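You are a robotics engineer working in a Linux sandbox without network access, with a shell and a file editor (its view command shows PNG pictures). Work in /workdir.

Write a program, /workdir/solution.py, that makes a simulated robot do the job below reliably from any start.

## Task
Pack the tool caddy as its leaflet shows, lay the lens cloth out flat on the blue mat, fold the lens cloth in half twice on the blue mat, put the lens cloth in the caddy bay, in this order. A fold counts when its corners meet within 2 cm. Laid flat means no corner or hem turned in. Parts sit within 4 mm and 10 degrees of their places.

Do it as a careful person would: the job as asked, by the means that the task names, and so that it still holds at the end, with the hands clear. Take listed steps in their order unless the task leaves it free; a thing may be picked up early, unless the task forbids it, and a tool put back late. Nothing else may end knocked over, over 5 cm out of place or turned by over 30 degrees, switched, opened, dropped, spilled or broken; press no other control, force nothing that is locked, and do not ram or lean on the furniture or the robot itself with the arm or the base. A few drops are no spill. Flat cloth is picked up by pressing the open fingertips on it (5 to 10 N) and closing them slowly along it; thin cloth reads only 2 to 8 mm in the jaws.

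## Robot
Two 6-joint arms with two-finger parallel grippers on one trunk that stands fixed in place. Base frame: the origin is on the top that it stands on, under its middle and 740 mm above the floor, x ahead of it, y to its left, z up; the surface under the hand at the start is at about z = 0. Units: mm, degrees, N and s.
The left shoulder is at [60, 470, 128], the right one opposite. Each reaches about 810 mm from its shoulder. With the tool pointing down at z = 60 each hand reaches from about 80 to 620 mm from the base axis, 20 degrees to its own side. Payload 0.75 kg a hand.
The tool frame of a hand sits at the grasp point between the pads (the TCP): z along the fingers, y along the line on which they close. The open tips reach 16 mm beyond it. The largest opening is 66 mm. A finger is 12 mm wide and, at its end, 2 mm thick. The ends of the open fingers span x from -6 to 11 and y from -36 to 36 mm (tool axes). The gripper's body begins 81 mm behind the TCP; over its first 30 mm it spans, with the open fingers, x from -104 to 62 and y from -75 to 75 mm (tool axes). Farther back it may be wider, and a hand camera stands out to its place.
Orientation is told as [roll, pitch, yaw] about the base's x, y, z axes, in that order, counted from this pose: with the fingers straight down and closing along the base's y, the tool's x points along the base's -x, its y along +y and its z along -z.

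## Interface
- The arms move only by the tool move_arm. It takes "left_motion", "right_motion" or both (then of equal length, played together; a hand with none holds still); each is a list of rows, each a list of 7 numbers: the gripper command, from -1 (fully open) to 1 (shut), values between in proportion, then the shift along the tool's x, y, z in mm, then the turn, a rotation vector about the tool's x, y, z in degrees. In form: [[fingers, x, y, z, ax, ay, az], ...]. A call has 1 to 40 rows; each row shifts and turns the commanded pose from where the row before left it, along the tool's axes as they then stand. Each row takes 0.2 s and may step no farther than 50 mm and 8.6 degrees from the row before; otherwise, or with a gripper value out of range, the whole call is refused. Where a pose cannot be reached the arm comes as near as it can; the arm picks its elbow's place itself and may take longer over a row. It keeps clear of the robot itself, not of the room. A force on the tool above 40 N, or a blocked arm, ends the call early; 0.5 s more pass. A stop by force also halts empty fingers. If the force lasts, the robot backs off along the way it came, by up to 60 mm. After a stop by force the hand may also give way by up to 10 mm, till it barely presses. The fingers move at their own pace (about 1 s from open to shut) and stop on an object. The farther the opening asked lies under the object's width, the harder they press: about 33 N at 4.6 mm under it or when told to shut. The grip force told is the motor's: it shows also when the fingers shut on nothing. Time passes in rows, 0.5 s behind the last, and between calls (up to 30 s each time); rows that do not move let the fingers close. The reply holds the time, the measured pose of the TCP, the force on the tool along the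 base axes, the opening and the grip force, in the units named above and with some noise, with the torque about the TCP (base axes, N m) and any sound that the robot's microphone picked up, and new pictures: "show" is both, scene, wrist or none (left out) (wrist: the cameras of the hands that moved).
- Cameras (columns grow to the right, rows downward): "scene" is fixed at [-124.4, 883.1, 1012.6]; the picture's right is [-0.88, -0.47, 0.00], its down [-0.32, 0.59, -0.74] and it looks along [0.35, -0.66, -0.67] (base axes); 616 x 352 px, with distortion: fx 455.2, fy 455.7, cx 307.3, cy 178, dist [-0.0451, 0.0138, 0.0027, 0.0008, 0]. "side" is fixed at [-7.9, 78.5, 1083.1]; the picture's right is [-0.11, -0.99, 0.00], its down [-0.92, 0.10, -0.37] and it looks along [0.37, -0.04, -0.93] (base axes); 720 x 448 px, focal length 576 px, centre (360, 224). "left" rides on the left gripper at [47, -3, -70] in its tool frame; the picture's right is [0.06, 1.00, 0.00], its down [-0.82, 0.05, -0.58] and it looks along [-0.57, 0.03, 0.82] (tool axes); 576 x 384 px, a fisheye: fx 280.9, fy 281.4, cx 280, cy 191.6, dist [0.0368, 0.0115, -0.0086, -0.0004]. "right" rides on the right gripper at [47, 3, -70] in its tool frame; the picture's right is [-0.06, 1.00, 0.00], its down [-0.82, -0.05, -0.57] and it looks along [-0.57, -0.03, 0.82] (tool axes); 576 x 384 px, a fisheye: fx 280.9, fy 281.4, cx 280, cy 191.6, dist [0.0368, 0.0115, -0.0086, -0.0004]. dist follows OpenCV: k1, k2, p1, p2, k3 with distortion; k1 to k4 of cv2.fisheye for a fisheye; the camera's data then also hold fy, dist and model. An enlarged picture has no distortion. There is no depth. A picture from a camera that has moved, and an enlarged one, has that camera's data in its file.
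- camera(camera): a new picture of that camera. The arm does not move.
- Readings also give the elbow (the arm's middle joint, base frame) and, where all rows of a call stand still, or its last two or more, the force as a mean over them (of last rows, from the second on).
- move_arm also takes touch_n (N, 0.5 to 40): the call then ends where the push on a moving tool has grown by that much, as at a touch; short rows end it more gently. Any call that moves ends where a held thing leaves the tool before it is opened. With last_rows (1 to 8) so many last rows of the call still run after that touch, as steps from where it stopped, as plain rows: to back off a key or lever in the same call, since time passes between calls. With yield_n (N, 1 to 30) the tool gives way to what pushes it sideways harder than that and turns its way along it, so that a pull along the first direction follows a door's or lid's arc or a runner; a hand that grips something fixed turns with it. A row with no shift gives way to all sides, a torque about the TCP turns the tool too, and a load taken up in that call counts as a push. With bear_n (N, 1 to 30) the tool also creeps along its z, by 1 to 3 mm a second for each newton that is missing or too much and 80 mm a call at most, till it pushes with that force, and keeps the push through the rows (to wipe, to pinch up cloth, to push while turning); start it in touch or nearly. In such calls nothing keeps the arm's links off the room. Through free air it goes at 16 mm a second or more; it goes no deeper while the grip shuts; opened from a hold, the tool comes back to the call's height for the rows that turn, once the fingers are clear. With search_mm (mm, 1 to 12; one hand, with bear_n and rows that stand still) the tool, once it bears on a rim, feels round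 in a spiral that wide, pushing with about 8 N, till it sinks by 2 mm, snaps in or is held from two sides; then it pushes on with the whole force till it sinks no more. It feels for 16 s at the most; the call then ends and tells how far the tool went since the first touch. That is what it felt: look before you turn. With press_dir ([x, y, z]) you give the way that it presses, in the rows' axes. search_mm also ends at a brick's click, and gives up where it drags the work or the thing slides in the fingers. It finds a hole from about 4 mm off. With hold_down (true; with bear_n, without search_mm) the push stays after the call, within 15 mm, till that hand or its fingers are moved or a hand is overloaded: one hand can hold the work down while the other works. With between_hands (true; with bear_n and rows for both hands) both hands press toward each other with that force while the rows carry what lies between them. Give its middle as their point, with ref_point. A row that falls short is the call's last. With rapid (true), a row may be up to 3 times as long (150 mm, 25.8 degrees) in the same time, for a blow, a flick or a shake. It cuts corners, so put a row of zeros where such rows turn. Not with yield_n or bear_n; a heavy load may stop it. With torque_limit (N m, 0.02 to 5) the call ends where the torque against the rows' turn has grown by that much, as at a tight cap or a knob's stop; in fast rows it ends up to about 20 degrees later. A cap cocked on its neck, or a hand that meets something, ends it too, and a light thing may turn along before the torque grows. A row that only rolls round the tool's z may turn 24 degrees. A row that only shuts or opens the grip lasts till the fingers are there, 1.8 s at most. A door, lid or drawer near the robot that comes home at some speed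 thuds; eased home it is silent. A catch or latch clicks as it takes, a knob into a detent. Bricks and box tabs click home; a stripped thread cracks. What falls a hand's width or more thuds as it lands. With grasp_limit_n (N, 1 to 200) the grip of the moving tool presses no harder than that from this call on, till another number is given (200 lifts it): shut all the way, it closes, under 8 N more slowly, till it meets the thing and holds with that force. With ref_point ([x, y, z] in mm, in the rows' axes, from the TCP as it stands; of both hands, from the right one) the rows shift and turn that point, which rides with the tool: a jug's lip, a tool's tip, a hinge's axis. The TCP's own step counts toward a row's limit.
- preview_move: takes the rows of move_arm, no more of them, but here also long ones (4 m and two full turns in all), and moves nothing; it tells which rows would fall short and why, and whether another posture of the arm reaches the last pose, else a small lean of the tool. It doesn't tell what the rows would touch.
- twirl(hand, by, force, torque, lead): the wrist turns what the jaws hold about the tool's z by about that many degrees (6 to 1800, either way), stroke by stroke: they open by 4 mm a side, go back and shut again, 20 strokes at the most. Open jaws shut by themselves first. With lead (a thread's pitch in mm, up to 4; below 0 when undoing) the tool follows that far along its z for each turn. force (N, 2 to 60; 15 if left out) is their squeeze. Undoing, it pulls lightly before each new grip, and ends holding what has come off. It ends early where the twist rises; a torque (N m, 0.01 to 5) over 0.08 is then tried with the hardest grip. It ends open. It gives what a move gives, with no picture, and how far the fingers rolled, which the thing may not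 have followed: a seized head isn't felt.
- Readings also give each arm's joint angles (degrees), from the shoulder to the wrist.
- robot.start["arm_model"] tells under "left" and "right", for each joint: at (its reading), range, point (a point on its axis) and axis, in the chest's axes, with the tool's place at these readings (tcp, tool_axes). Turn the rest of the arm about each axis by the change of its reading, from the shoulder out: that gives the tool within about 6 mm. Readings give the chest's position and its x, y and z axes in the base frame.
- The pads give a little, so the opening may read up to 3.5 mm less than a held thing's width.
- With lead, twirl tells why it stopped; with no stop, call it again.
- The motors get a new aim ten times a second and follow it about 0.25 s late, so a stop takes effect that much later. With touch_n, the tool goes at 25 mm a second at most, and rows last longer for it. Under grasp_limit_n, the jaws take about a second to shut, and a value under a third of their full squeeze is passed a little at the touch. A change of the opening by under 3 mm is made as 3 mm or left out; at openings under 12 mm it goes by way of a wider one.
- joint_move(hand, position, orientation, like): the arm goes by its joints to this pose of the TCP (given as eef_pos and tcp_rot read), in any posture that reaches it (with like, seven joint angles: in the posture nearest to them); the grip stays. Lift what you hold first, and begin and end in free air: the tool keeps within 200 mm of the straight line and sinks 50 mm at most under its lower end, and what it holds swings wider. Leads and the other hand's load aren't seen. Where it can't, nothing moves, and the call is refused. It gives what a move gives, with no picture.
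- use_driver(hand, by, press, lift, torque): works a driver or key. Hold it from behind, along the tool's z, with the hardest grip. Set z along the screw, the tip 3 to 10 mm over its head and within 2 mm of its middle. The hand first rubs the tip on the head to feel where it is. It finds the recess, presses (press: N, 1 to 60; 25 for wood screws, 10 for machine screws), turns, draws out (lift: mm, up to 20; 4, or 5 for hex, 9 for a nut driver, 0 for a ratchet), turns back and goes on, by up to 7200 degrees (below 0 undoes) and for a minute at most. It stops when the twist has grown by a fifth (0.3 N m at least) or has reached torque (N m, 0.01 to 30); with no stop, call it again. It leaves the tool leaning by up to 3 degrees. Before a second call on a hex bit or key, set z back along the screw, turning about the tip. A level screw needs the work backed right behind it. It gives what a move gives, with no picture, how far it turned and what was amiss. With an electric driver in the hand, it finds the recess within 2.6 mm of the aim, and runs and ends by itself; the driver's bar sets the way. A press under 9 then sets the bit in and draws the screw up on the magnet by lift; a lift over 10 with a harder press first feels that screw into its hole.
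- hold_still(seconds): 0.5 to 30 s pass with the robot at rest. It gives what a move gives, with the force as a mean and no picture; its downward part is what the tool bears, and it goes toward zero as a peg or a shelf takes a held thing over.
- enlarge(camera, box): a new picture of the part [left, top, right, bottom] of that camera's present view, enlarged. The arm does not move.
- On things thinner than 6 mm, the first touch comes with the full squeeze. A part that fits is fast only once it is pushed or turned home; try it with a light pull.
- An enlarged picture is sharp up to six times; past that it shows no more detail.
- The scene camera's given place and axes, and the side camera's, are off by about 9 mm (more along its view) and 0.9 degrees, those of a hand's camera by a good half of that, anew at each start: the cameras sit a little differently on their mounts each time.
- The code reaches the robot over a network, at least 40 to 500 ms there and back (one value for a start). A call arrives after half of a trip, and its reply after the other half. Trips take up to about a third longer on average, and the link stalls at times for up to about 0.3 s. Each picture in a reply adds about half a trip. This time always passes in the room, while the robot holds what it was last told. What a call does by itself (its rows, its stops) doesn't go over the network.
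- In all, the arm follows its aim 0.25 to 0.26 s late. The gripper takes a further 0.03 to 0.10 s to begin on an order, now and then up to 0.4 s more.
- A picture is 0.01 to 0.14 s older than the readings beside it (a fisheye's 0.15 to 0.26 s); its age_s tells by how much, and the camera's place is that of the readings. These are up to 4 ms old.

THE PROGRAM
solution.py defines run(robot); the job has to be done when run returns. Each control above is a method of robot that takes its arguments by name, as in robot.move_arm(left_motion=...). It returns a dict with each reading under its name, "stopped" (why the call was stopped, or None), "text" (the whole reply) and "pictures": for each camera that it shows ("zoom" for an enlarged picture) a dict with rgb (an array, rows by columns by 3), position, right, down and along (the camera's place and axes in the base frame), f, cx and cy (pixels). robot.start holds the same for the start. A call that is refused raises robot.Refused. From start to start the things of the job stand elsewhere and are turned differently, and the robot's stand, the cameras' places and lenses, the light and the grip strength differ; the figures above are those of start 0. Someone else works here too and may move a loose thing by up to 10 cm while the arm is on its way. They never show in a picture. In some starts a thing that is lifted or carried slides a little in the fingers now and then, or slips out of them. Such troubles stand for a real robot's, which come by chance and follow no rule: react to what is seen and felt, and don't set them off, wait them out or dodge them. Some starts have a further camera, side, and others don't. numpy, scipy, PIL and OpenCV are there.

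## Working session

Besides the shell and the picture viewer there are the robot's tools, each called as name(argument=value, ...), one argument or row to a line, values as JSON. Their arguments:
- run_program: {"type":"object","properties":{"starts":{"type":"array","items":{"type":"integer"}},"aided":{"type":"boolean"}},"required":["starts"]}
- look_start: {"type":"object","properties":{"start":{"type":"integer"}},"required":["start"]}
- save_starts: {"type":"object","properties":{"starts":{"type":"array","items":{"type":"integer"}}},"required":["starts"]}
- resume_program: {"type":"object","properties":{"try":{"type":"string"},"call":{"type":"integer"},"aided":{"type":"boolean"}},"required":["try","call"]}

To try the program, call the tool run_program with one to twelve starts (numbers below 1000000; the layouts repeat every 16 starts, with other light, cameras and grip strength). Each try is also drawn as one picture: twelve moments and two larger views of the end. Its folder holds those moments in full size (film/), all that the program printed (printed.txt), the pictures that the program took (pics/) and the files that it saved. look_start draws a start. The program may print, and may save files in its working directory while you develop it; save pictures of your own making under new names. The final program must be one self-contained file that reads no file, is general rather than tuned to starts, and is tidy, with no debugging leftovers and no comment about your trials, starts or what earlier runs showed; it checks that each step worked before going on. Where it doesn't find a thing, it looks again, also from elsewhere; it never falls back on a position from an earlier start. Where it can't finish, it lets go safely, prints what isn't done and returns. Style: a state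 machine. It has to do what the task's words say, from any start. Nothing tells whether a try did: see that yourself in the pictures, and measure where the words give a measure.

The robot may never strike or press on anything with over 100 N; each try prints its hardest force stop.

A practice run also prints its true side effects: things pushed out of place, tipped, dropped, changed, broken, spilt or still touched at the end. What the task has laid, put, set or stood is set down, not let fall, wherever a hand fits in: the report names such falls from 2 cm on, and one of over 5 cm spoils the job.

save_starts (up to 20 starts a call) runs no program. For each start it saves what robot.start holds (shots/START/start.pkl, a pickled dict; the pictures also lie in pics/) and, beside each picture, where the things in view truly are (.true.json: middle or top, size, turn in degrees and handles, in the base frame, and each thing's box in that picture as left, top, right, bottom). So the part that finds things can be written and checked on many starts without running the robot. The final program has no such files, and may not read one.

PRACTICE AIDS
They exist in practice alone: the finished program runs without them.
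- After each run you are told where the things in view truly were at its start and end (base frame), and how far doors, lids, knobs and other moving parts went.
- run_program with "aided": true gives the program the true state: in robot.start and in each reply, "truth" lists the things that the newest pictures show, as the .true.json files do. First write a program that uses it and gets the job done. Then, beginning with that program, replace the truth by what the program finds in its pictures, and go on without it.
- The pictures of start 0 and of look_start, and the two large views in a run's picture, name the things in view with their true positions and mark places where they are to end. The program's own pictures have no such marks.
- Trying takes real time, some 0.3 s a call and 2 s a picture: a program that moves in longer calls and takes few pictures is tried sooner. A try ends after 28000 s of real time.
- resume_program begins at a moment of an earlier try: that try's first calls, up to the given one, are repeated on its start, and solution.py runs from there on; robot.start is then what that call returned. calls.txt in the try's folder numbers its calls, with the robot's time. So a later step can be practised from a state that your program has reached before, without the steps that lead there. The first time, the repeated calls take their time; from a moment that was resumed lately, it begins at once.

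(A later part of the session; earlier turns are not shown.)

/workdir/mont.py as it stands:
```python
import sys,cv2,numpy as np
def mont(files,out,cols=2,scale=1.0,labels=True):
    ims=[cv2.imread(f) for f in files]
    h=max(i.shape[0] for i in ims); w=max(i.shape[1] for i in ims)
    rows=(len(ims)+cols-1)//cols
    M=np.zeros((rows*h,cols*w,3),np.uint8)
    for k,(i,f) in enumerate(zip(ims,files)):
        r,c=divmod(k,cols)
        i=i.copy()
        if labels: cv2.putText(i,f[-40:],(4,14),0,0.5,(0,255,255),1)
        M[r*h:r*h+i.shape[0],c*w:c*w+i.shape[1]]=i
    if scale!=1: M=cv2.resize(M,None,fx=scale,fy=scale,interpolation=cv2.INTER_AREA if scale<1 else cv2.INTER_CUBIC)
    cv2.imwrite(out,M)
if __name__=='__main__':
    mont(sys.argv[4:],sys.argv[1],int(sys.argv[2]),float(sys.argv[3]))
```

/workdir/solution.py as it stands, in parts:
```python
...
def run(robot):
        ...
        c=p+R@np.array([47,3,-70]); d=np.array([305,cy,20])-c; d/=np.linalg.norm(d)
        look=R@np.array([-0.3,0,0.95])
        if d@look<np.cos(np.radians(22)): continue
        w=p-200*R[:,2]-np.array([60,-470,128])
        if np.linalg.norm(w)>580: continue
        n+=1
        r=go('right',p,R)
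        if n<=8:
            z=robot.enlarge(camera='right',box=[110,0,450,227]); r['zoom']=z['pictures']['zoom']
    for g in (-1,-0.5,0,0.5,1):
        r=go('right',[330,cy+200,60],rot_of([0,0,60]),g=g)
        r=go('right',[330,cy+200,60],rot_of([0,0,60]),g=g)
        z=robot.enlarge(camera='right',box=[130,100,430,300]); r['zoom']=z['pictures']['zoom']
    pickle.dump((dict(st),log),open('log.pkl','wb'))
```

```bash
cd /workdir; cat > geo.py <<'E'
import numpy as np, cv2, json, pickle
from scipy.spatial.transform import Rotation as Rot
from scipy.optimize import least_squares
np.set_printoptions(suppress=True,precision=2,linewidth=200)
R0=np.diag([-1.,1,-1])
def rot_of(rpy): return Rot.from_euler('xyz',rpy,degrees=True).as_matrix()@R0
def ortho(M):
    u,_,v=np.linalg.svd(M); return u@v
class Cam:
    def __init__(s,p):
        s.rgb=p.get('rgb'); s.p=np.array(p['position'],float); s.R=ortho(np.array([p['right'],p['down'],p['along']],float).T)
        s.f=np.array([p['f'],p.get('fy',p['f'])]); s.c=np.array([p['cx'],p['cy']]); s.model=p.get('model'); s.k=np.array(p.get('dist',[0]*5),float)
    def pix(s,X):
        if s.model=='fisheye':
            r=np.hypot(X[...,0],X[...,1])+1e-9; t=np.arctan2(r,X[...,2]); t2=t*t; k=s.k
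            d=t*(1+t2*(k[0]+t2*(k[1]+t2*(k[2]+t2*k[3]))))
            return X[...,:2]*(d/r)[...,None]*s.f+s.c
        return X[...,:2]/X[...,2:]*s.f+s.c
    def project(s,P,R=None,p=None):
        return s.pix((np.asarray(P,float)-(s.p if p is None else p))@(s.R if R is None else R))
def loadcam(f):
    d=json.load(open(f+'.json')); d['rgb']=cv2.imread(f+'.png')[...,::-1].copy(); return Cam(d)
def topview(c,x0,x1,y0,y1,z,s):
    xs=np.arange(x1,x0,-1/s); ys=np.arange(y1,y0,-1/s)
    X,Y=np.meshgrid(xs,ys,indexing='ij'); uv=c.project(np.stack([X,Y,0*X+z],-1)).astype(np.float32)
    return cv2.remap(c.rgb,uv[...,0],uv[...,1],cv2.INTER_CUBIC)
E
python3 -c "
from geo import *
c=loadcam('runs/002_start0/pics/005_zoom')
im=topview(c,190,450,-220,40,22,4)[...,::-1].copy()
for k in range(0,1040,40):
    cv2.line(im,(k,0),(k,8),(255,255,255)); cv2.line(im,(0,k),(8,k),(255,255,255))
cv2.imwrite('tmp/a.png',im)
"
```

```text
(no output)
```

View /workdir/tmp/a.png

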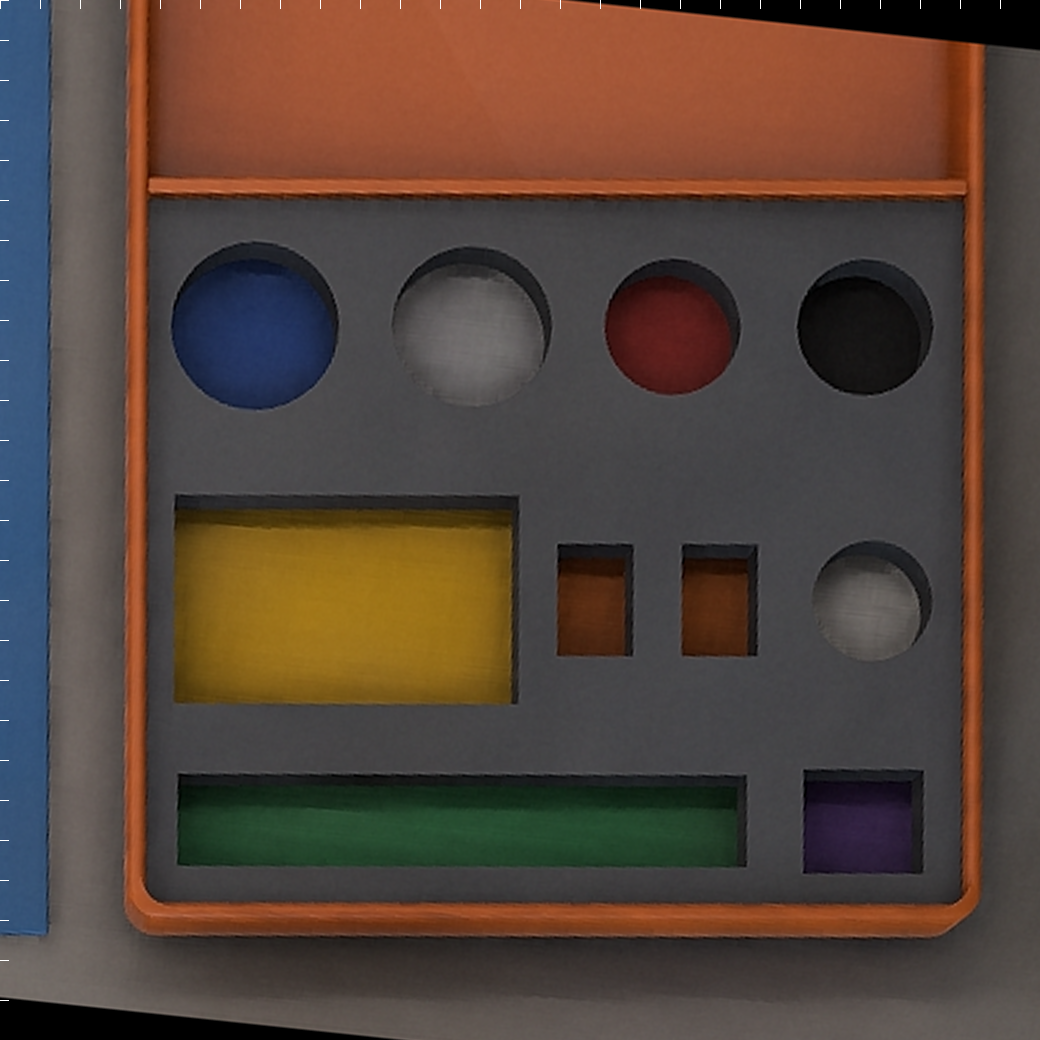

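```bash
cd /workdir
cat > ba.py <<'E'
from geo import *
import sys
POCK=dict(blue=(-29.3,75,42,0),clean=(-29.3,21,40,0),red=(-29.3,-29,34,0),black=(-29.3,-77,34,0),meter=(-97.5,52,52,86),b1=(-97.5,-10,28,19),b2=(-97.5,-41,28,19),bottle=(-97.5,-79,30,0),pump=(-153,23.5,23,142),tips=(-153,-77,26,30))
names=list(POCK)
def unit_samples():
    K=[];U=[];N=[]
    for k,(u,v,a,b) in enumerate(POCK.values()):
        if b==0:
            for t in np.arange(0,2*np.pi,2*np.pi/32): K.append(k);U.append((np.cos(t)/2,np.sin(t)/2));N.append((np.cos(t),np.sin(t)))
        else:
            for sg in (-1,1):
                for t in np.linspace(-.5+2.5/b,.5-2.5/b,int(b/4)): K.append(k);U.append((sg*.5,t));N.append((sg,0))
                for t in np.linspace(-.5+2.5/a,.5-2.5/a,int(a/4)): K.append(k);U.append((t,sg*.5));N.append((0,sg))
    return np.array(K),np.array(U),np.array(N,float)
K,U,N=unit_samples()
M0=np.array([(u,v,a,b or a) for u,v,a,b in POCK.values()],float)
def pts(M,z): return np.c_[M[K,:2]+U*M[K,2:],np.full(len(K),z)]
def edges(img,uv,n,w):
    t=np.arange(-w-1.5,w+1.6,0.5); tn=np.c_[-n[:,1],n[:,0]]; prof=0
    for o in (-1.2,0,1.2):
        q=(uv[:,None]+t[None,:,None]*n[:,None]+o*tn[:,None]).astype(np.float32)
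        prof=prof+cv2.remap(img,q[...,0],q[...,1],cv2.INTER_LINEAR,borderMode=cv2.BORDER_REPLICATE)/3
    g=np.linalg.norm(prof[:,4:]-prof[:,:-4],axis=2); tt=t[2:-2]
    pk=np.zeros_like(g,bool); pk[:,1:-1]=(g[:,1:-1]>=g[:,2:])&(g[:,1:-1]>g[:,:-2])
    sc=np.where(pk,np.sqrt(g)*np.exp(-.5*(tt/(w*.6))**2),0); i=np.clip(sc.argmax(1),1,len(tt)-2); r=np.arange(len(i))
    a,b,c=g[r,i-1],g[r,i],g[r,i+1]
    return tt[i]+0.25*(a-c)/np.minimum(a-2*b+c,-1e-6).clip(-1e9,-1e-6),np.where(sc.max(1)>0,b,0)
def classes(rgb):
    f=cv2.GaussianBlur(rgb.astype(np.float32),(0,0),1)
    hsv=cv2.cvtColor(f/255,cv2.COLOR_RGB2HSV); g=np.median(f[(hsv[...,1]<.3)&(hsv[...,2]>.2)],0); f=f/g*g.mean()
    h,s,v=cv2.split(cv2.cvtColor((f/255).astype(np.float32),cv2.COLOR_RGB2HSV)); ok=(s>.35)&(v>.12)
    return np.dstack([ok&(h>8)&(h<34),ok&(h>=36)&(h<65),ok&(h>90)&(h<175),ok&(h>195)&(h<245),ok&((h<8)|(h>340))]).astype(np.float32)
def coarse(c,org):
    # 6-dof fit of blurred colour classes
    cl=classes(c.rgb); S=[]
    for nm,ch in (('blue',3),('red',4),('meter',1),('b1',0),('b2',0),('pump',2)):
        u,v,a,b=M0[names.index(nm)]
        for du in (-.25,0,.25):
            for dv in np.linspace(-.35,.35,max(3,int(b/12))): S.append((u+du*a,v+dv*b,12,ch))
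    for u in np.linspace(-170,170,24): S+= [(u,104,27,0),(u,-104,27,0)]
    for v in np.linspace(-100,100,12): S+= [(-176,v,27,0),(6,v,27,0)]
    S=np.array(S); P=S[:,:3]+org; ch=S[:,3].astype(int)
    D=np.dstack([cv2.distanceTransform((cl[...,k]<.5).astype(np.uint8),cv2.DIST_L2,5) for k in range(5)])
    from scipy.ndimage import map_coordinates
    def res(x):
        R=Rot.from_rotvec(x[:3]/200).as_matrix()@c.R; uv=c.project(P,R,c.p+x[3:])
        H,W=D.shape[:2]; ins=(uv[:,0]>0)&(uv[:,0]<W)&(uv[:,1]>0)&(uv[:,1]<H)
        return np.r_[np.where(ins,map_coordinates(D,[uv[:,1],uv[:,0],ch],order=1,mode='nearest'),3),x/10]
    best=min((least_squares(res,np.r_[a,b,0,0,0,0],loss='cauchy',f_scale=3,diff_step=None,x_scale=5,max_nfev=30) for a in (-12,0,12) for b in (-12,0,12)),key=lambda r:r.cost)
    x=best.x; return Rot.from_rotvec(x[:3]/200).as_matrix()@c.R,c.p+x[3:]
def measure(c,R,p,org,M,zt,zf,w):
    img=np.sqrt(cv2.GaussianBlur(c.rgb.astype(np.float32),(0,0),0.7))*16
    n3=np.c_[N,0*N[:,0]]; t3=np.c_[-N[:,1],N[:,0],0*N[:,0]]
    top=pts(M,zt)+org; flo=pts(M,zf)+org
    facing=((p-top)*n3).sum(1)<0
    ut,uf=c.project(top,R,p),c.project(flo,R,p)
    out=[]
    tg=c.project(top+t3,R,p)-ut; n=np.c_[-tg[:,1],tg[:,0]]; n/=np.linalg.norm(n,axis=1)[:,None]
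    gap=np.abs(((uf-ut)*n).sum(1))
    hit=flo+(p-flo)*((zt-zf)/(p[2]-flo[:,2]))[:,None]-org; rel=(hit[:,:2]-M[K,:2])/M[K,2:]*2
    rnd=np.array([v[3]==0 for v in POCK.values()])[K]
    inside=np.where(rnd,np.linalg.norm(rel,axis=1)<.85,np.abs(rel).max(1)<.97)
    H,W=img.shape[:2]
    for lev,uv,ok in ((0,ut,~facing|(gap>4)),(1,uf,facing&(gap>4)&inside)):
        ok=ok&(uv[:,0]>6)&(uv[:,0]<W-6)&(uv[:,1]>6)&(uv[:,1]<H-6)
        i=np.where(ok)[0]
        if len(i)==0: continue
        t,s=edges(img,uv[i],n[i],w); g=s>6
        out.append(np.c_[i,0*i+lev,uv[i]+t[:,None]*n[i],n[i]][g])
    return np.vstack(out)
def resid(c,R,p,org,M,zt,zf,ob):
    P=pts(M,zt)[ob[:,0].astype(int)]+org; P[:,2]+=ob[:,1]*(zf-zt)
    return ((c.project(P,R,p)-ob[:,2:4])*ob[:,4:6]).sum(1)
def refine(c,R,p,org,M,zt,zf,ws=(8,6,4,3,2)):
    for w in ws:
        ob=measure(c,R,p,org,M,zt,zf,w)
        r=least_squares(lambda x:resid(c,Rot.from_rotvec(x[:3]/200).as_matrix()@R,p+x[3:],org,M,zt,zf,ob),np.zeros(6),loss='cauchy',f_scale=w/6)
        R,p=Rot.from_rotvec(r.x[:3]/200).as_matrix()@R,p+r.x[3:]
    return R,p,ob,r.fun
if __name__=='__main__':
    V=[]
    for s,cy in ((0,-90),(1,-190),(4,-140),(10,-190)):
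        st,log=pickle.load(open(f'runs/004_start{s}/log.pkl','rb')); org=np.array([392,cy,0.])
        for k,r in enumerate(log[1:27]):
            c=Cam(r['pictures']['right']); R,p=coarse(c,org); R,p,ob,e=refine(c,R,p,org,M0,21,9)
            V.append(dict(s=s,k=k+1,c=c,R=R,p=p,org=org,zoom=False,q=(np.abs(e)<.5).sum()))
            if s==0: print(s,k,len(ob),(np.abs(e)<.5).sum(),np.median(np.abs(e)).round(2),p-c.p,Rot.from_matrix(R@c.R.T).as_rotvec(degrees=True))
            if 'zoom' in r:
                z=Cam(r['zoom']); R,p,ob,e=refine(z,R@c.R.T@z.R,p,org,M0,21,9,(5,3,2)); V.append(dict(s=s,k=k+1,c=z,R=R,p=p,org=org,zoom=True,q=(np.abs(e)<.5).sum()))
    pickle.dump(V,open('tmp/V.pkl','wb'))
E
time python3 ba.py
```

```text
0 0 150 89 0.41 [ 1.38  3.39 -6.24] [-4.28  0.26  4.59]
0 1 343 282 0.26 [ 2.98  3.05 -9.  ] [-2.07 -1.53  2.95]
0 2 337 278 0.27 [  2.35  -0.88 -11.8 ] [-2.41 -2.66  3.36]
0 3 432 336 0.28 [  4.41  -1.77 -11.05] [-2.5  -2.66  3.57]
0 4 306 226 0.29 [ 3.32  5.5  -6.48] [-2.77 -1.32  3.37]
0 5 244 189 0.19 [-1.35  6.63 -5.43] [-2.88 -1.91  2.82]
0 6 299 255 0.27 [ -0.18  -2.89 -13.64] [-2.57 -2.38  4.19]
0 7 401 291 0.33 [ 3.24  5.56 -5.55] [-2.72 -0.73  3.56]
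0 8 461 381 0.29 [ 5.6  -1.32 -9.58] [-2.78 -2.61  3.39]
0 9 179 135 0.3 [  1.34  -1.52 -11.5 ] [-2.52 -1.86  3.49]
0 10 375 285 0.3 [ 3.06  6.32 -5.2 ] [-2.89 -1.27  3.43]
0 11 301 244 0.29 [ 4.87  3.49 -6.74] [-2.58 -1.19  3.13]
0 12 327 251 0.27 [  1.92   0.62 -12.64] [-2.39 -1.27  3.37]
0 13 365 304 0.29 [ 3.32  4.68 -6.38] [-2.47 -1.59  2.6 ]
0 14 292 239 0.28 [  1.81  -2.98 -11.84] [-2.51 -1.88  3.96]
0 15 199 161 0.25 [ -0.24  -1.02 -11.15] [-2.9  -1.75  3.68]
0 16 295 245 0.29 [ -0.31  -1.51 -11.98] [-1.97 -1.39  3.97]
0 17 359 288 0.26 [ 5.19  2.48 -7.74] [-2.39 -1.57  3.67]
0 18 359 313 0.25 [ 5.93 -0.96 -9.38] [-2.64 -2.41  3.69]
0 19 405 352 0.27 [ 2.25 -2.71 -9.44] [-2.73 -2.55  2.85]
0 20 266 192 0.28 [ 4.14  4.83 -5.16] [-3.18 -1.29  3.18]
0 21 293 246 0.29 [  3.43  -3.   -10.81] [-2.6  -1.59  3.99]
0 22 344 254 0.29 [ 5.99  4.54 -5.95] [-2.83 -0.76  3.22]
0 23 118 87 0.22 [  0.43   1.11 -10.83] [-3.63 -2.79  2.78]
0 24 356 282 0.27 [  3.48  -1.24 -11.03] [-2.24 -1.94  3.86]
0 25 232 190 0.29 [  0.17  -2.03 -12.11] [-2.9  -1.97  3.89]
real	0m15.280s
user	0m14.696s
sys	0m0.651s
```

```bash
cd /workdir; cat > ba2.py <<'E'
from ba import *
from scipy.sparse import lil_matrix
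V=pickle.load(open('tmp/V.pkl','rb'))
Z=[v for v in V if v['zoom'] and v['q']>60]
M=M0.copy(); zf=9.; zt=21.
for it in range(3):
    obs=[measure(v['c'],v['R'],v['p'],v['org'],M,zt,zf,2.5) for v in Z]
    def f(x):
        Mx=M+x[:40].reshape(10,4); o=[]
        for i,(v,ob) in enumerate(zip(Z,obs)):
            y=x[41+6*i:47+6*i]; o.append(resid(v['c'],Rot.from_rotvec(y[:3]/200).as_matrix()@v['R'],v['p']+y[3:],v['org'],Mx,zt,zf+x[40],ob))
        d=(Mx-M0)
        return np.r_[np.concatenate(o),d[:,0].mean()*100,d[:,1].mean()*100,(d[:,0]*M0[:,1]).mean()*10,(Mx[9,3]*0+Mx[8,3]+Mx[4,3]-228)*30]
    n=sum(map(len,obs)); S=lil_matrix((n+4,41+6*len(Z))); S[:,:41]=1; a=0
    for i,ob in enumerate(obs): S[a:a+len(ob),41+6*i:47+6*i]=1; a+=len(ob)
    r=least_squares(f,np.zeros(41+6*len(Z)),loss='cauchy',f_scale=.3,jac_sparsity=S,max_nfev=25); x=r.x
    M=M+x[:40].reshape(10,4); zf+=x[40]
    for i,v in enumerate(Z):
        y=x[41+6*i:47+6*i]; v['R']=Rot.from_rotvec(y[:3]/200).as_matrix()@v['R']; v['p']=v['p']+y[3:]
    print(np.median(np.abs(r.fun)),zf)
for n_,m in zip(names,M): print(n_,m)
pickle.dump((M,zf,Z),open('tmp/M.pkl','wb'))
# mean top views at several heights
for z in (21,27):
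    ims=np.array([topview(type('C',(),dict(rgb=v['c'].rgb,project=lambda s,P,v=v:v['c'].project(P,v['R'],v['p'])))(),205,420,v['org'][1]-115,v['org'][1]+115,z,4) for v in Z]).astype(float)
    ims[ims.sum(-1)==0]=np.nan
    cv2.imwrite(f'tmp/top{z}.png',np.nan_to_num(np.nanmedian(ims,0)).astype(np.uint8)[...,::-1])
E
time python3 ba2.py; python3 mont.py tmp/a.png 2 1 tmp/top21.png tmp/top27.png
```

```text
0.14431108563012351 9.571901912944584
0.13369468309586466 9.590086829494826
0.1331122638370552 9.592319131051395
blue [-29.27  75.19  41.6   41.56]
clean [-29.31  21.1   39.78  39.75]
red [-29.28 -29.01  33.61  33.6 ]
black [-29.26 -77.17  33.62  33.6 ]
meter [-97.57  52.31  51.87  85.85]
b1 [-97.59  -9.88  27.7   18.66]
b2 [-97.59 -41.04  27.73  18.68]
bottle [-97.6  -79.07  29.77  29.84]
pump [-152.85   23.17   22.81  142.02]
tips [-152.87  -77.1    25.81   29.73]
real	0m21.121s
user	0m26.307s
sys	0m2.640s
```

View /workdir/tmp/a.png

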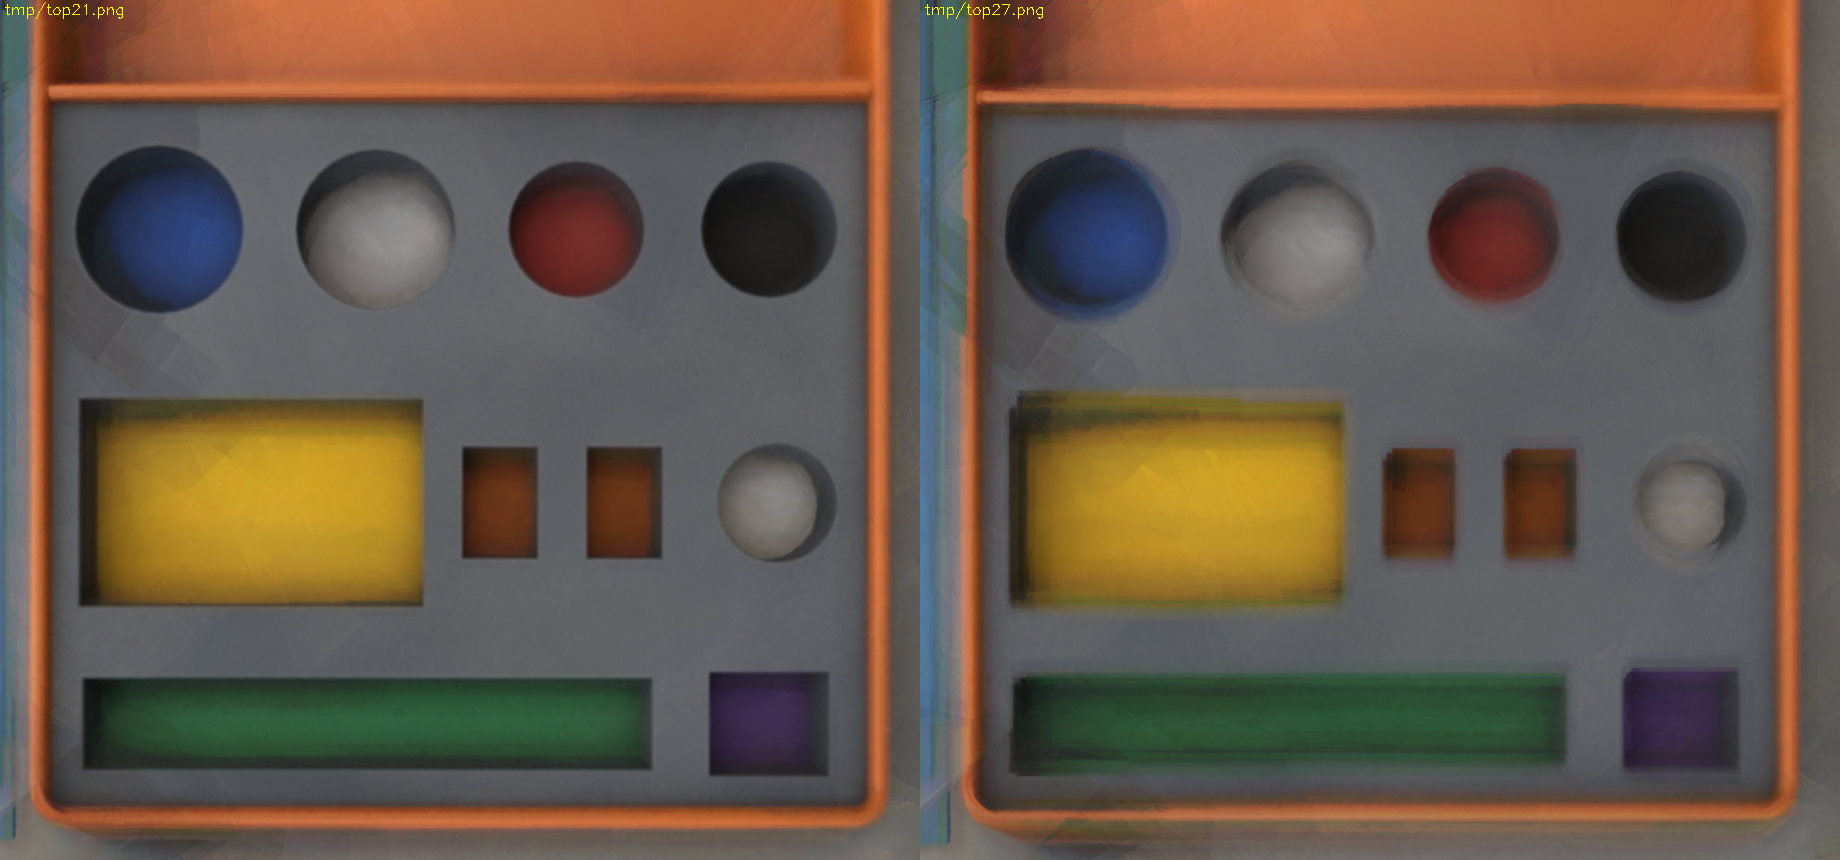

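```bash
cd /workdir; cat > ba3.py <<'E'
from ba import *
V=pickle.load(open('tmp/V.pkl','rb')); M,zf,Z=pickle.load(open('tmp/M.pkl','rb'))
for v in V:
    if not v['zoom']:
        v['R'],v['p'],ob,e=refine(v['c'],v['R'],v['p'],v['org'],M,21,zf,(3,2,2)); v['q']=(np.abs(e)<.5).sum()
pickle.dump(V,open('tmp/V2.pkl','wb'))
W=[v for v in V if v['q']>200]
def line(name,axis,c,z,lo,hi,sel=None,chroma=True):
    x=np.array([c,z],float)
    def P(x,t): return np.c_[t,0*t+x[0],0*t+x[1]] if axis==0 else np.c_[0*t+x[0],t,0*t+x[1]]
    t=np.linspace(lo,hi,30)
    for w in (5,3,2):
        ob=[]
        for v in W:
            if sel and not sel(v['p']-v['org']): continue
            cam=v['c']; f=cv2.GaussianBlur(cam.rgb.astype(np.float32),(0,0),.7); img=np.ascontiguousarray(f-f.mean(2,keepdims=True))
            uv=cam.project(P(x,t)+v['org'],v['R'],v['p']); tg=cam.project(P(x,t+1)+v['org'],v['R'],v['p'])-uv; n=np.c_[-tg[:,1],tg[:,0]]; n/=np.linalg.norm(n,axis=1)[:,None]
            H,Wd=img.shape[:2]; ok=(uv[:,0]>8)&(uv[:,0]<Wd-8)&(uv[:,1]>8)&(uv[:,1]<H-8)
            if ok.sum()<2: continue
            d,s=edges(img,uv[ok],n[ok],w); g=s>15
            ob.append((v,t[ok][g],(uv[ok]+d[:,None]*n[ok])[g],n[ok][g]))
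        r=least_squares(lambda x:np.concatenate([((v['c'].project(P(x,t_)+v['org'],v['R'],v['p'])-q)*n).sum(1) for v,t_,q,n in ob]),x,loss='cauchy',f_scale=.4); x=r.x
    print(name,x,len(r.fun),np.median(np.abs(r.fun)).round(2))
line('mat right edge',0,126,0,-160,100,lambda p:p[1]>-60)
line('mat near edge',1,-177,0,135,250)
line('mat far edge',1,133,0,135,300)
line('mat left edge',0,435,0,-160,100)
line('rim left inner (seen from right)',0,102,21,-165,-5,lambda p:p[1]<90)
line('rim right inner (seen from left)',0,-102,21,-165,-5,lambda p:p[1]>-90)
line('rim right inner (seen from right)',0,-102,24,-165,-5,lambda p:p[1]<-110)
line('rim left outer',0,106,24,-165,150,lambda p:p[1]<90)
line('rim right outer',0,-106,24,-165,150,lambda p:p[1]>-100)
line('rim near inner',1,-173,21,-90,90,lambda p:p[0]>-165)
line('rim near outer',1,-177,24,-90,90,lambda p:p[0]>-165)
line('divider foot',1,3,21,-90,90,lambda p:p[0]<0)
line('rim far outer',1,178,24,-90,90)
E
time python3 ba3.py
```

```text
mat right edge [125.73  -1.55] 1780 0.29
mat near edge [-176.7    -1.65] 1199 0.13
mat far edge [133.66  -0.77] 912 0.21
mat left edge [434.71  -1.22] 447 0.12
rim left inner (seen from right) [102.81  20.79] 2482 0.2
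rim right inner (seen from left) [-102.14   20.54] 2563 0.14
rim right inner (seen from right) [-102.03   22.54] 298 0.1
rim left outer [106.37  23.38] 2037 0.19
rim right outer [-106.12   23.16] 2223 0.22
rim near inner [-173.85   20.86] 1485 0.14
rim near outer [-177.9    23.19] 1430 0.17
divider foot [ 2.54 22.42] 2321 0.28
rim far outer [177.09  25.62] 1333 0.23
real	0m25.794s
user	0m24.138s
sys	0m1.847s
```

```bash
cd /workdir; cat > kin.py <<'E'
from geo import *
def axes_of(model,q):
    # returns axis points, axis dirs, tcp, tool rotation (base frame)
    R=np.eye(3); t=np.zeros(3); A=[];Pp=[]
    for j in (0,1,3,4,5,6):
        a=R@np.array(model['axis'][j]); a/=np.linalg.norm(a); p=R@np.array(model['point'][j])+t
        A.append(a);Pp.append(p+[0,0,128])
        Q=Rot.from_rotvec(a*np.radians(q[j]-model['at'][j])).as_matrix()
        R=Q@R; t=Q@(t-p)+p
    return np.array(Pp),np.array(A),R@np.array(model['tcp'])+t+[0,0,128],R@ortho(np.array(model['tool_axes']).T)
E
cat > err.py <<'E'
from kin import *
from ba import *
V=pickle.load(open('tmp/V2.pkl','rb'))
def cross(a): return np.array([[0,-a[2],a[1]],[a[2],0,-a[0]],[-a[1],a[0],0]])
D={}
for s in (0,1,4,10):
    st,log=pickle.load(open(f'runs/004_start{s}/log.pkl','rb')); m=st['arm_model']['right']; d=[]
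    for v in V:
        if v['s']!=s or v['zoom'] or v['q']<200: continue
        r=log[v['k']]; q=np.array(r['right_joint angles']); P,A,t,R=axes_of(m,q)
        tr,Rr=np.array(r['right_eef_pos']),rot_of(r['right_tcp_rot'])
        c=v['c']
        d.append(dict(q=q[[0,1,3,4,5,6]],P=P,A=A,t=tr,R=Rr,cp=c.p,cR=c.R,p=v['p']+[-.1,-.25,3.3],Rt=v['R'],fk=t-tr,dq=q[[0,1,3,4,5,6]]-np.array(log[v['k']-1]['right_joint angles'])[[0,1,3,4,5,6]],mount=(Rr.T@(c.p-tr),Rr.T@c.R)))
    D[s]=d
    print(s,len(d),'fk-read',np.mean([e['fk'] for e in d],0),np.std([e['fk'] for e in d],0),'mount',np.mean([e['mount'][0] for e in d],0),np.std([e['mount'][0] for e in d],0))
pickle.dump(D,open('tmp/D.pkl','wb'))
def cols(e,kind):
    # columns: effect on [camera position (mm), rotation (rad*100)] per degree or mm
    k=np.pi/180; rot=lambda a,p: np.r_[np.cross(a,e['cp']-p)*k,a*k*150]; tr=lambda a: np.r_[a,0,0,0]
    if kind=='mount': return [tr(e['R'][:,i]) for i in range(3)]+[rot(e['R'][:,i],e['cp']) for i in range(3)]
    if kind=='joint': return [rot(e['A'][i],e['P'][i]) for i in range(6)]
    if kind=='joint5': return [rot(e['A'][i],e['P'][i]) for i in range(5)]
    if kind=='base': return [tr(np.eye(3)[i]) for i in range(3)]+[rot(np.eye(3)[i],e['P'][0]) for i in range(2)]
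    if kind=='shift': return [tr(np.eye(3)[i]) for i in range(3)]
    if kind=='tcprot': return [rot(np.eye(3)[i],e['t']) for i in range(3)]
    if kind=='grav':
        o=[]; com=[(e['P'][1]+e['P'][2])/2,e['P'][3],e['t']-130*e['R'][:,2]]; ms=[.8,.7,1.0]
        for i,f in ((1,0),(2,1),(3,2),(4,2)):
            tq=sum(np.cross(c-e['P'][i],[0,0,-9.81*m_])@e['A'][i] for c,m_ in list(zip(com,ms))[f:])/1000
            o.append(rot(e['A'][i],e['P'][i])*tq)
        return o
    if kind=='back': return [rot(e['A'][i],e['P'][i])*np.sign(e['dq'][i]) for i in range(6)]
    if kind=='gain': return [rot(e['A'][i],e['P'][i])*np.radians(e['q'][i]) for i in range(6)]
if __name__=='__main__':
  for kinds in (['mount','shift','tcprot'],['mount','joint5'],['mount','joint5','shift'],['mount','joint5','base'],['mount','joint5','shift','grav'],['mount','joint5','shift','back'],['mount','joint5','shift','gain'],['mount','joint5','shift','grav','back']):
    print(kinds)
    for s,d in D.items():
        X=np.vstack([np.array(sum((cols(e,k) for k in kinds),[])).T for e in d])
        y=np.concatenate([np.r_[e['p']-e['cp'],Rot.from_matrix(e['Rt']@e['cR'].T).as_rotvec()*150] for e in d])
        x=np.linalg.solve(X.T@X+np.eye(X.shape[1])*.003,X.T@y); r=(y-X@x).reshape(-1,6)
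        print('  ',s,r.std(0)*[1,1,1,.382,.382,.382],x.round(1))
E
python3 err.py
```

```text
0 22 fk-read [-0.01  0.09 -0.01] [0.23 0.27 0.18] mount [ 46.99   2.8  -70.  ] [0.25 0.48 0.16]
1 22 fk-read [ 0.01 -0.04 -0.03] [0.21 0.19 0.26] mount [ 47.06   2.99 -70.03] [0.17 0.46 0.23]
4 21 fk-read [ 0.04 -0.06 -0.  ] [0.19 0.24 0.24] mount [ 47.09   2.65 -70.07] [0.23 0.3  0.14]
10 22 fk-read [ 0.03  0.   -0.04] [0.24 0.2  0.26] mount [ 47.44   2.49 -69.94] [0.46 0.42 0.17]
['mount', 'shift', 'tcprot']
   0 [0.67 0.88 1.42 0.16 0.44 0.42] [-3.8 -1.5  3.7 -0.3 -0.1 -1.3  3.1 -1.9 -1.1 -2.9 -1.8  2.2]
   1 [0.78 1.02 1.07 0.21 0.2  0.23] [-0.7  8.7 -4.  -0.2 -0.3  5.2 -0.2  1.9 -3.5 -0.6 -1.6  1.8]
   4 [0.65 0.67 1.42 0.13 0.55 0.37] [-2.8 -1.9  7.6 -0.1 -0.7  1.6  3.9 -4.   0.8 -2.9 -0.7  1.6]
   10 [1.33 0.6  1.36 0.24 0.53 0.35] [ 6.6 -4.3 -1.4 -0.6  0.   0.5  4.6 -4.5  3.  -2.5  0.2  1.8]
['mount', 'joint5']
   0 [0.71 0.54 0.7  0.07 0.11 0.08] [-3.4 -1.7  2.8 -0.1 -0.2 -2.2  0.9  1.1 -1.3 -3.1  1.6]
   1 [1.04 1.07 0.65 0.15 0.16 0.11] [-0.2  8.9 -2.9 -0.1 -0.2  4.6  1.  -0.   0.4 -1.6 -1.1]
   4 [0.69 0.96 0.85 0.07 0.12 0.09] [-2.8 -2.4  6.4  0.1 -0.7  0.8  0.3  1.1 -1.4 -2.3  2.2]
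   10 [1.08 1.96 1.1  0.13 0.17 0.12] [ 6.6 -5.1 -4.  -0.4  0.1 -0.9 -0.1  1.1 -1.4 -1.7  2.3]
['mount', 'joint5', 'shift']
   0 [0.55 0.22 0.45 0.06 0.1  0.05] [-3.2 -1.7  2.3 -0.1 -0.2 -2.3  0.8  0.5 -0.2 -3.1  1.3  1.7  3.2 -0.2]
   1 [0.88 0.5  0.54 0.1  0.17 0.1 ] [-0.6  8.2 -2.4 -0.  -0.2  4.   0.4  0.3 -0.2 -1.6 -0.9 -4.8  1.3 -0.2]
   4 [0.68 0.32 0.51 0.08 0.1  0.06] [-2.2 -1.8  5.1  0.  -0.8  1.1  0.6  0.3 -0.2 -2.3  1.8  4.8  2.1 -0.8]
   10 [0.81 0.38 0.41 0.05 0.13 0.07] [ 7.3 -4.1 -5.9 -0.5 -0.  -0.3  0.6 -0.   0.6 -1.6  1.5  8.7  2.   1. ]
['mount', 'joint5', 'base']
   0 [0.44 0.21 0.3  0.06 0.1  0.04] [-3.3 -1.7  2.7 -0.1 -0.2 -2.3  0.8  0.6 -0.2 -2.8  1.2  3.1  2.6  0.1 -0.  -0.4]
   1 [0.81 0.39 0.5  0.1  0.17 0.09] [-0.7  8.1 -1.9 -0.  -0.2  4.   0.3  0.5 -0.1 -1.4 -1.  -4.   0.6  0.7 -0.1 -0.3]
   4 [0.55 0.25 0.33 0.06 0.1  0.03] [-2.3 -1.9  5.6  0.  -0.7  1.   0.6  0.7 -0.1 -1.9  1.7  6.2  1.3  0.   0.1 -0.5]
   10 [0.81 0.37 0.41 0.06 0.13 0.07] [ 7.3 -4.1 -5.8 -0.5 -0.  -0.3  0.5  0.   0.6 -1.5  1.5  8.8  1.7  1.2 -0.  -0.1]
['mount', 'joint5', 'shift', 'grav']
   0 [0.54 0.22 0.44 0.05 0.1  0.05] [-3.2 -1.6  1.7 -0.1 -0.2 -2.3  0.8  0.3 -0.3 -3.1  1.2  1.9  3.3 -1.1  0.   0.  -0.4 -0.5]
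   1 [0.83 0.53 0.55 0.1  0.15 0.09] [-0.5  8.2 -3.4  0.  -0.2  4.   0.3 -0.1  0.2 -1.6 -0.9 -4.4  2.  -1.8  0.  -0.1 -0.4 -0.5]
   4 [0.64 0.32 0.49 0.06 0.09 0.06] [-2.2 -1.8  4.3  0.1 -0.8  1.1  0.6 -0.  -0.9 -2.3  1.7  5.   2.5 -1.8  0.   0.2 -0.4 -0.8]
   10 [0.74 0.41 0.39 0.08 0.12 0.06] [ 7.4 -4.1 -6.6 -0.4 -0.  -0.3  0.5 -0.6  1.3 -1.6  1.6  9.3  2.8 -0.6  0.1 -0.1  0.2 -0.4]
['mount', 'joint5', 'shift', 'back']
   0 [0.5  0.24 0.43 0.06 0.11 0.05] [-3.3 -1.7  2.5 -0.1 -0.2 -2.3  0.8  0.5 -0.2 -3.1  1.2  1.6  3.   0.5  0.   0.   0.   0.   0.  -0. ]
   1 [0.81 0.49 0.48 0.08 0.18 0.09] [-0.6  8.1 -2.3  0.  -0.2  4.   0.3  0.5 -0.2 -1.6 -1.  -5.3  1.   0.6 -0.   0.   0.1  0.   0.1  0. ]
   4 [0.65 0.32 0.42 0.07 0.13 0.05] [-2.3 -1.9  5.2  0.1 -0.8  1.1  0.7  0.4 -0.2 -2.3  1.7  4.5  1.5 -0.  -0.  -0.   0.   0.   0.1  0. ]
   10 [0.76 0.34 0.38 0.07 0.13 0.07] [ 7.3 -4.2 -5.8 -0.4 -0.  -0.3  0.5  0.   0.7 -1.6  1.4  8.6  2.1  1.7 -0.   0.   0.1 -0.   0.1 -0. ]
['mount', 'joint5', 'shift', 'gain']
   0 [0.42 0.26 0.43 0.06 0.1  0.06] [-3.4 -1.6  3.4 -0.1 -0.2 -2.3  0.4  0.1 -0.2 -3.1  1.2  2.4  4.2 -0.5  0.4  0.3  0.1  0.3  0.1  0. ]
   1 [0.65 0.6  0.47 0.09 0.16 0.12] [-0.7  8.3 -1.5  0.  -0.2  4.   0.1  0.2 -0.9 -1.6 -1.5 -4.6  1.8  0.3  0.2  0.6  0.5  0.3  0.4 -0. ]
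   4 [0.47 0.35 0.47 0.06 0.09 0.07] [-2.4 -1.6  6.2  0.1 -0.8  1.1  0.3  0.1 -0.7 -2.3  1.4  5.4  2.6 -0.3  0.4  0.5  0.4  0.3  0.3  0. ]
   10 [0.56 0.4  0.36 0.07 0.12 0.1 ] [ 7.1 -4.  -4.4 -0.4 -0.  -0.4  0.3 -0.3 -0.  -1.6  1.2  9.3  2.9  1.8  0.3  0.7  0.4 -0.1  0.3  0. ]
['mount', 'joint5', 'shift', 'grav', 'back']
   0 [0.48 0.25 0.4  0.05 0.11 0.05] [-3.2 -1.6  2.1 -0.1 -0.2 -2.3  0.8  0.1  0.  -3.1  1.3  1.9  3.3 -0.8  0.  -0.1 -0.4 -0.3  0.  -0.   0.   0.   0.  -0. ]
   1 [0.78 0.52 0.47 0.08 0.15 0.09] [-0.6  8.1 -2.8  0.1 -0.2  4.   0.3  0.  -0.4 -1.6 -0.9 -5.1  1.7 -0.4  0.1  0.1 -0.5 -0.4 -0.   0.   0.1 -0.   0.1  0. ]
   4 [0.61 0.32 0.41 0.05 0.1  0.06] [-2.3 -1.8  4.5  0.1 -0.8  1.1  0.6 -0.2 -0.2 -2.3  1.8  5.   2.3 -1.6  0.1  0.  -0.3 -0.7  0.  -0.   0.1  0.   0.   0. ]
   10 [0.7  0.37 0.35 0.08 0.11 0.07] [ 7.3 -4.2 -6.  -0.4 -0.  -0.4  0.5 -0.6  0.7 -1.6  1.5  9.   2.8  0.6  0.1  0.   0.  -0.3  0.   0.   0.1 -0.   0.1 -0. ]
```

```bash
cd /workdir
python3 -c "
from geo import *
ims=[]
for s in (0,10):
    st,log=pickle.load(open(f'runs/004_start{s}/log.pkl','rb'))
    for r in log[28::2]:
        print(r['g'],r['right_grip_width'],r['right_grip_force'])
    for k in (28,32,36):
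        ims.append(cv2.resize((255*(log[k]['pictures']['right']['rgb']/255.)**.6).astype(np.uint8),(576,384)))
    for k in (28,32,36):
        ims.append(cv2.resize((255*(log[k]['zoom']['rgb']/255.)**.6).astype(np.uint8),(576,384)))
        print(log[k]['zoom']['rgb'].shape,log[k]['zoom']['f'])
cv2.imwrite('tmp/a.png',np.vstack([np.hstack(ims[i:i+3]) for i in range(0,12,3)])[...,::-1])
"
```

```text
-1 66.1 0.0
-0.5 50.2 0.1
0 33.1 0.1
0.5 16.0 0.0
1 0.0 26.4
(576, 576, 3) 469.5
(576, 576, 3) 469.5
(576, 576, 3) 469.5
-1 66.0 0.1
-0.5 50.0 0.0
0 33.0 0.0
0.5 17.0 0.0
1 0.0 25.3
(576, 576, 3) 469.5
(576, 576, 3) 469.5
(576, 576, 3) 469.5
```

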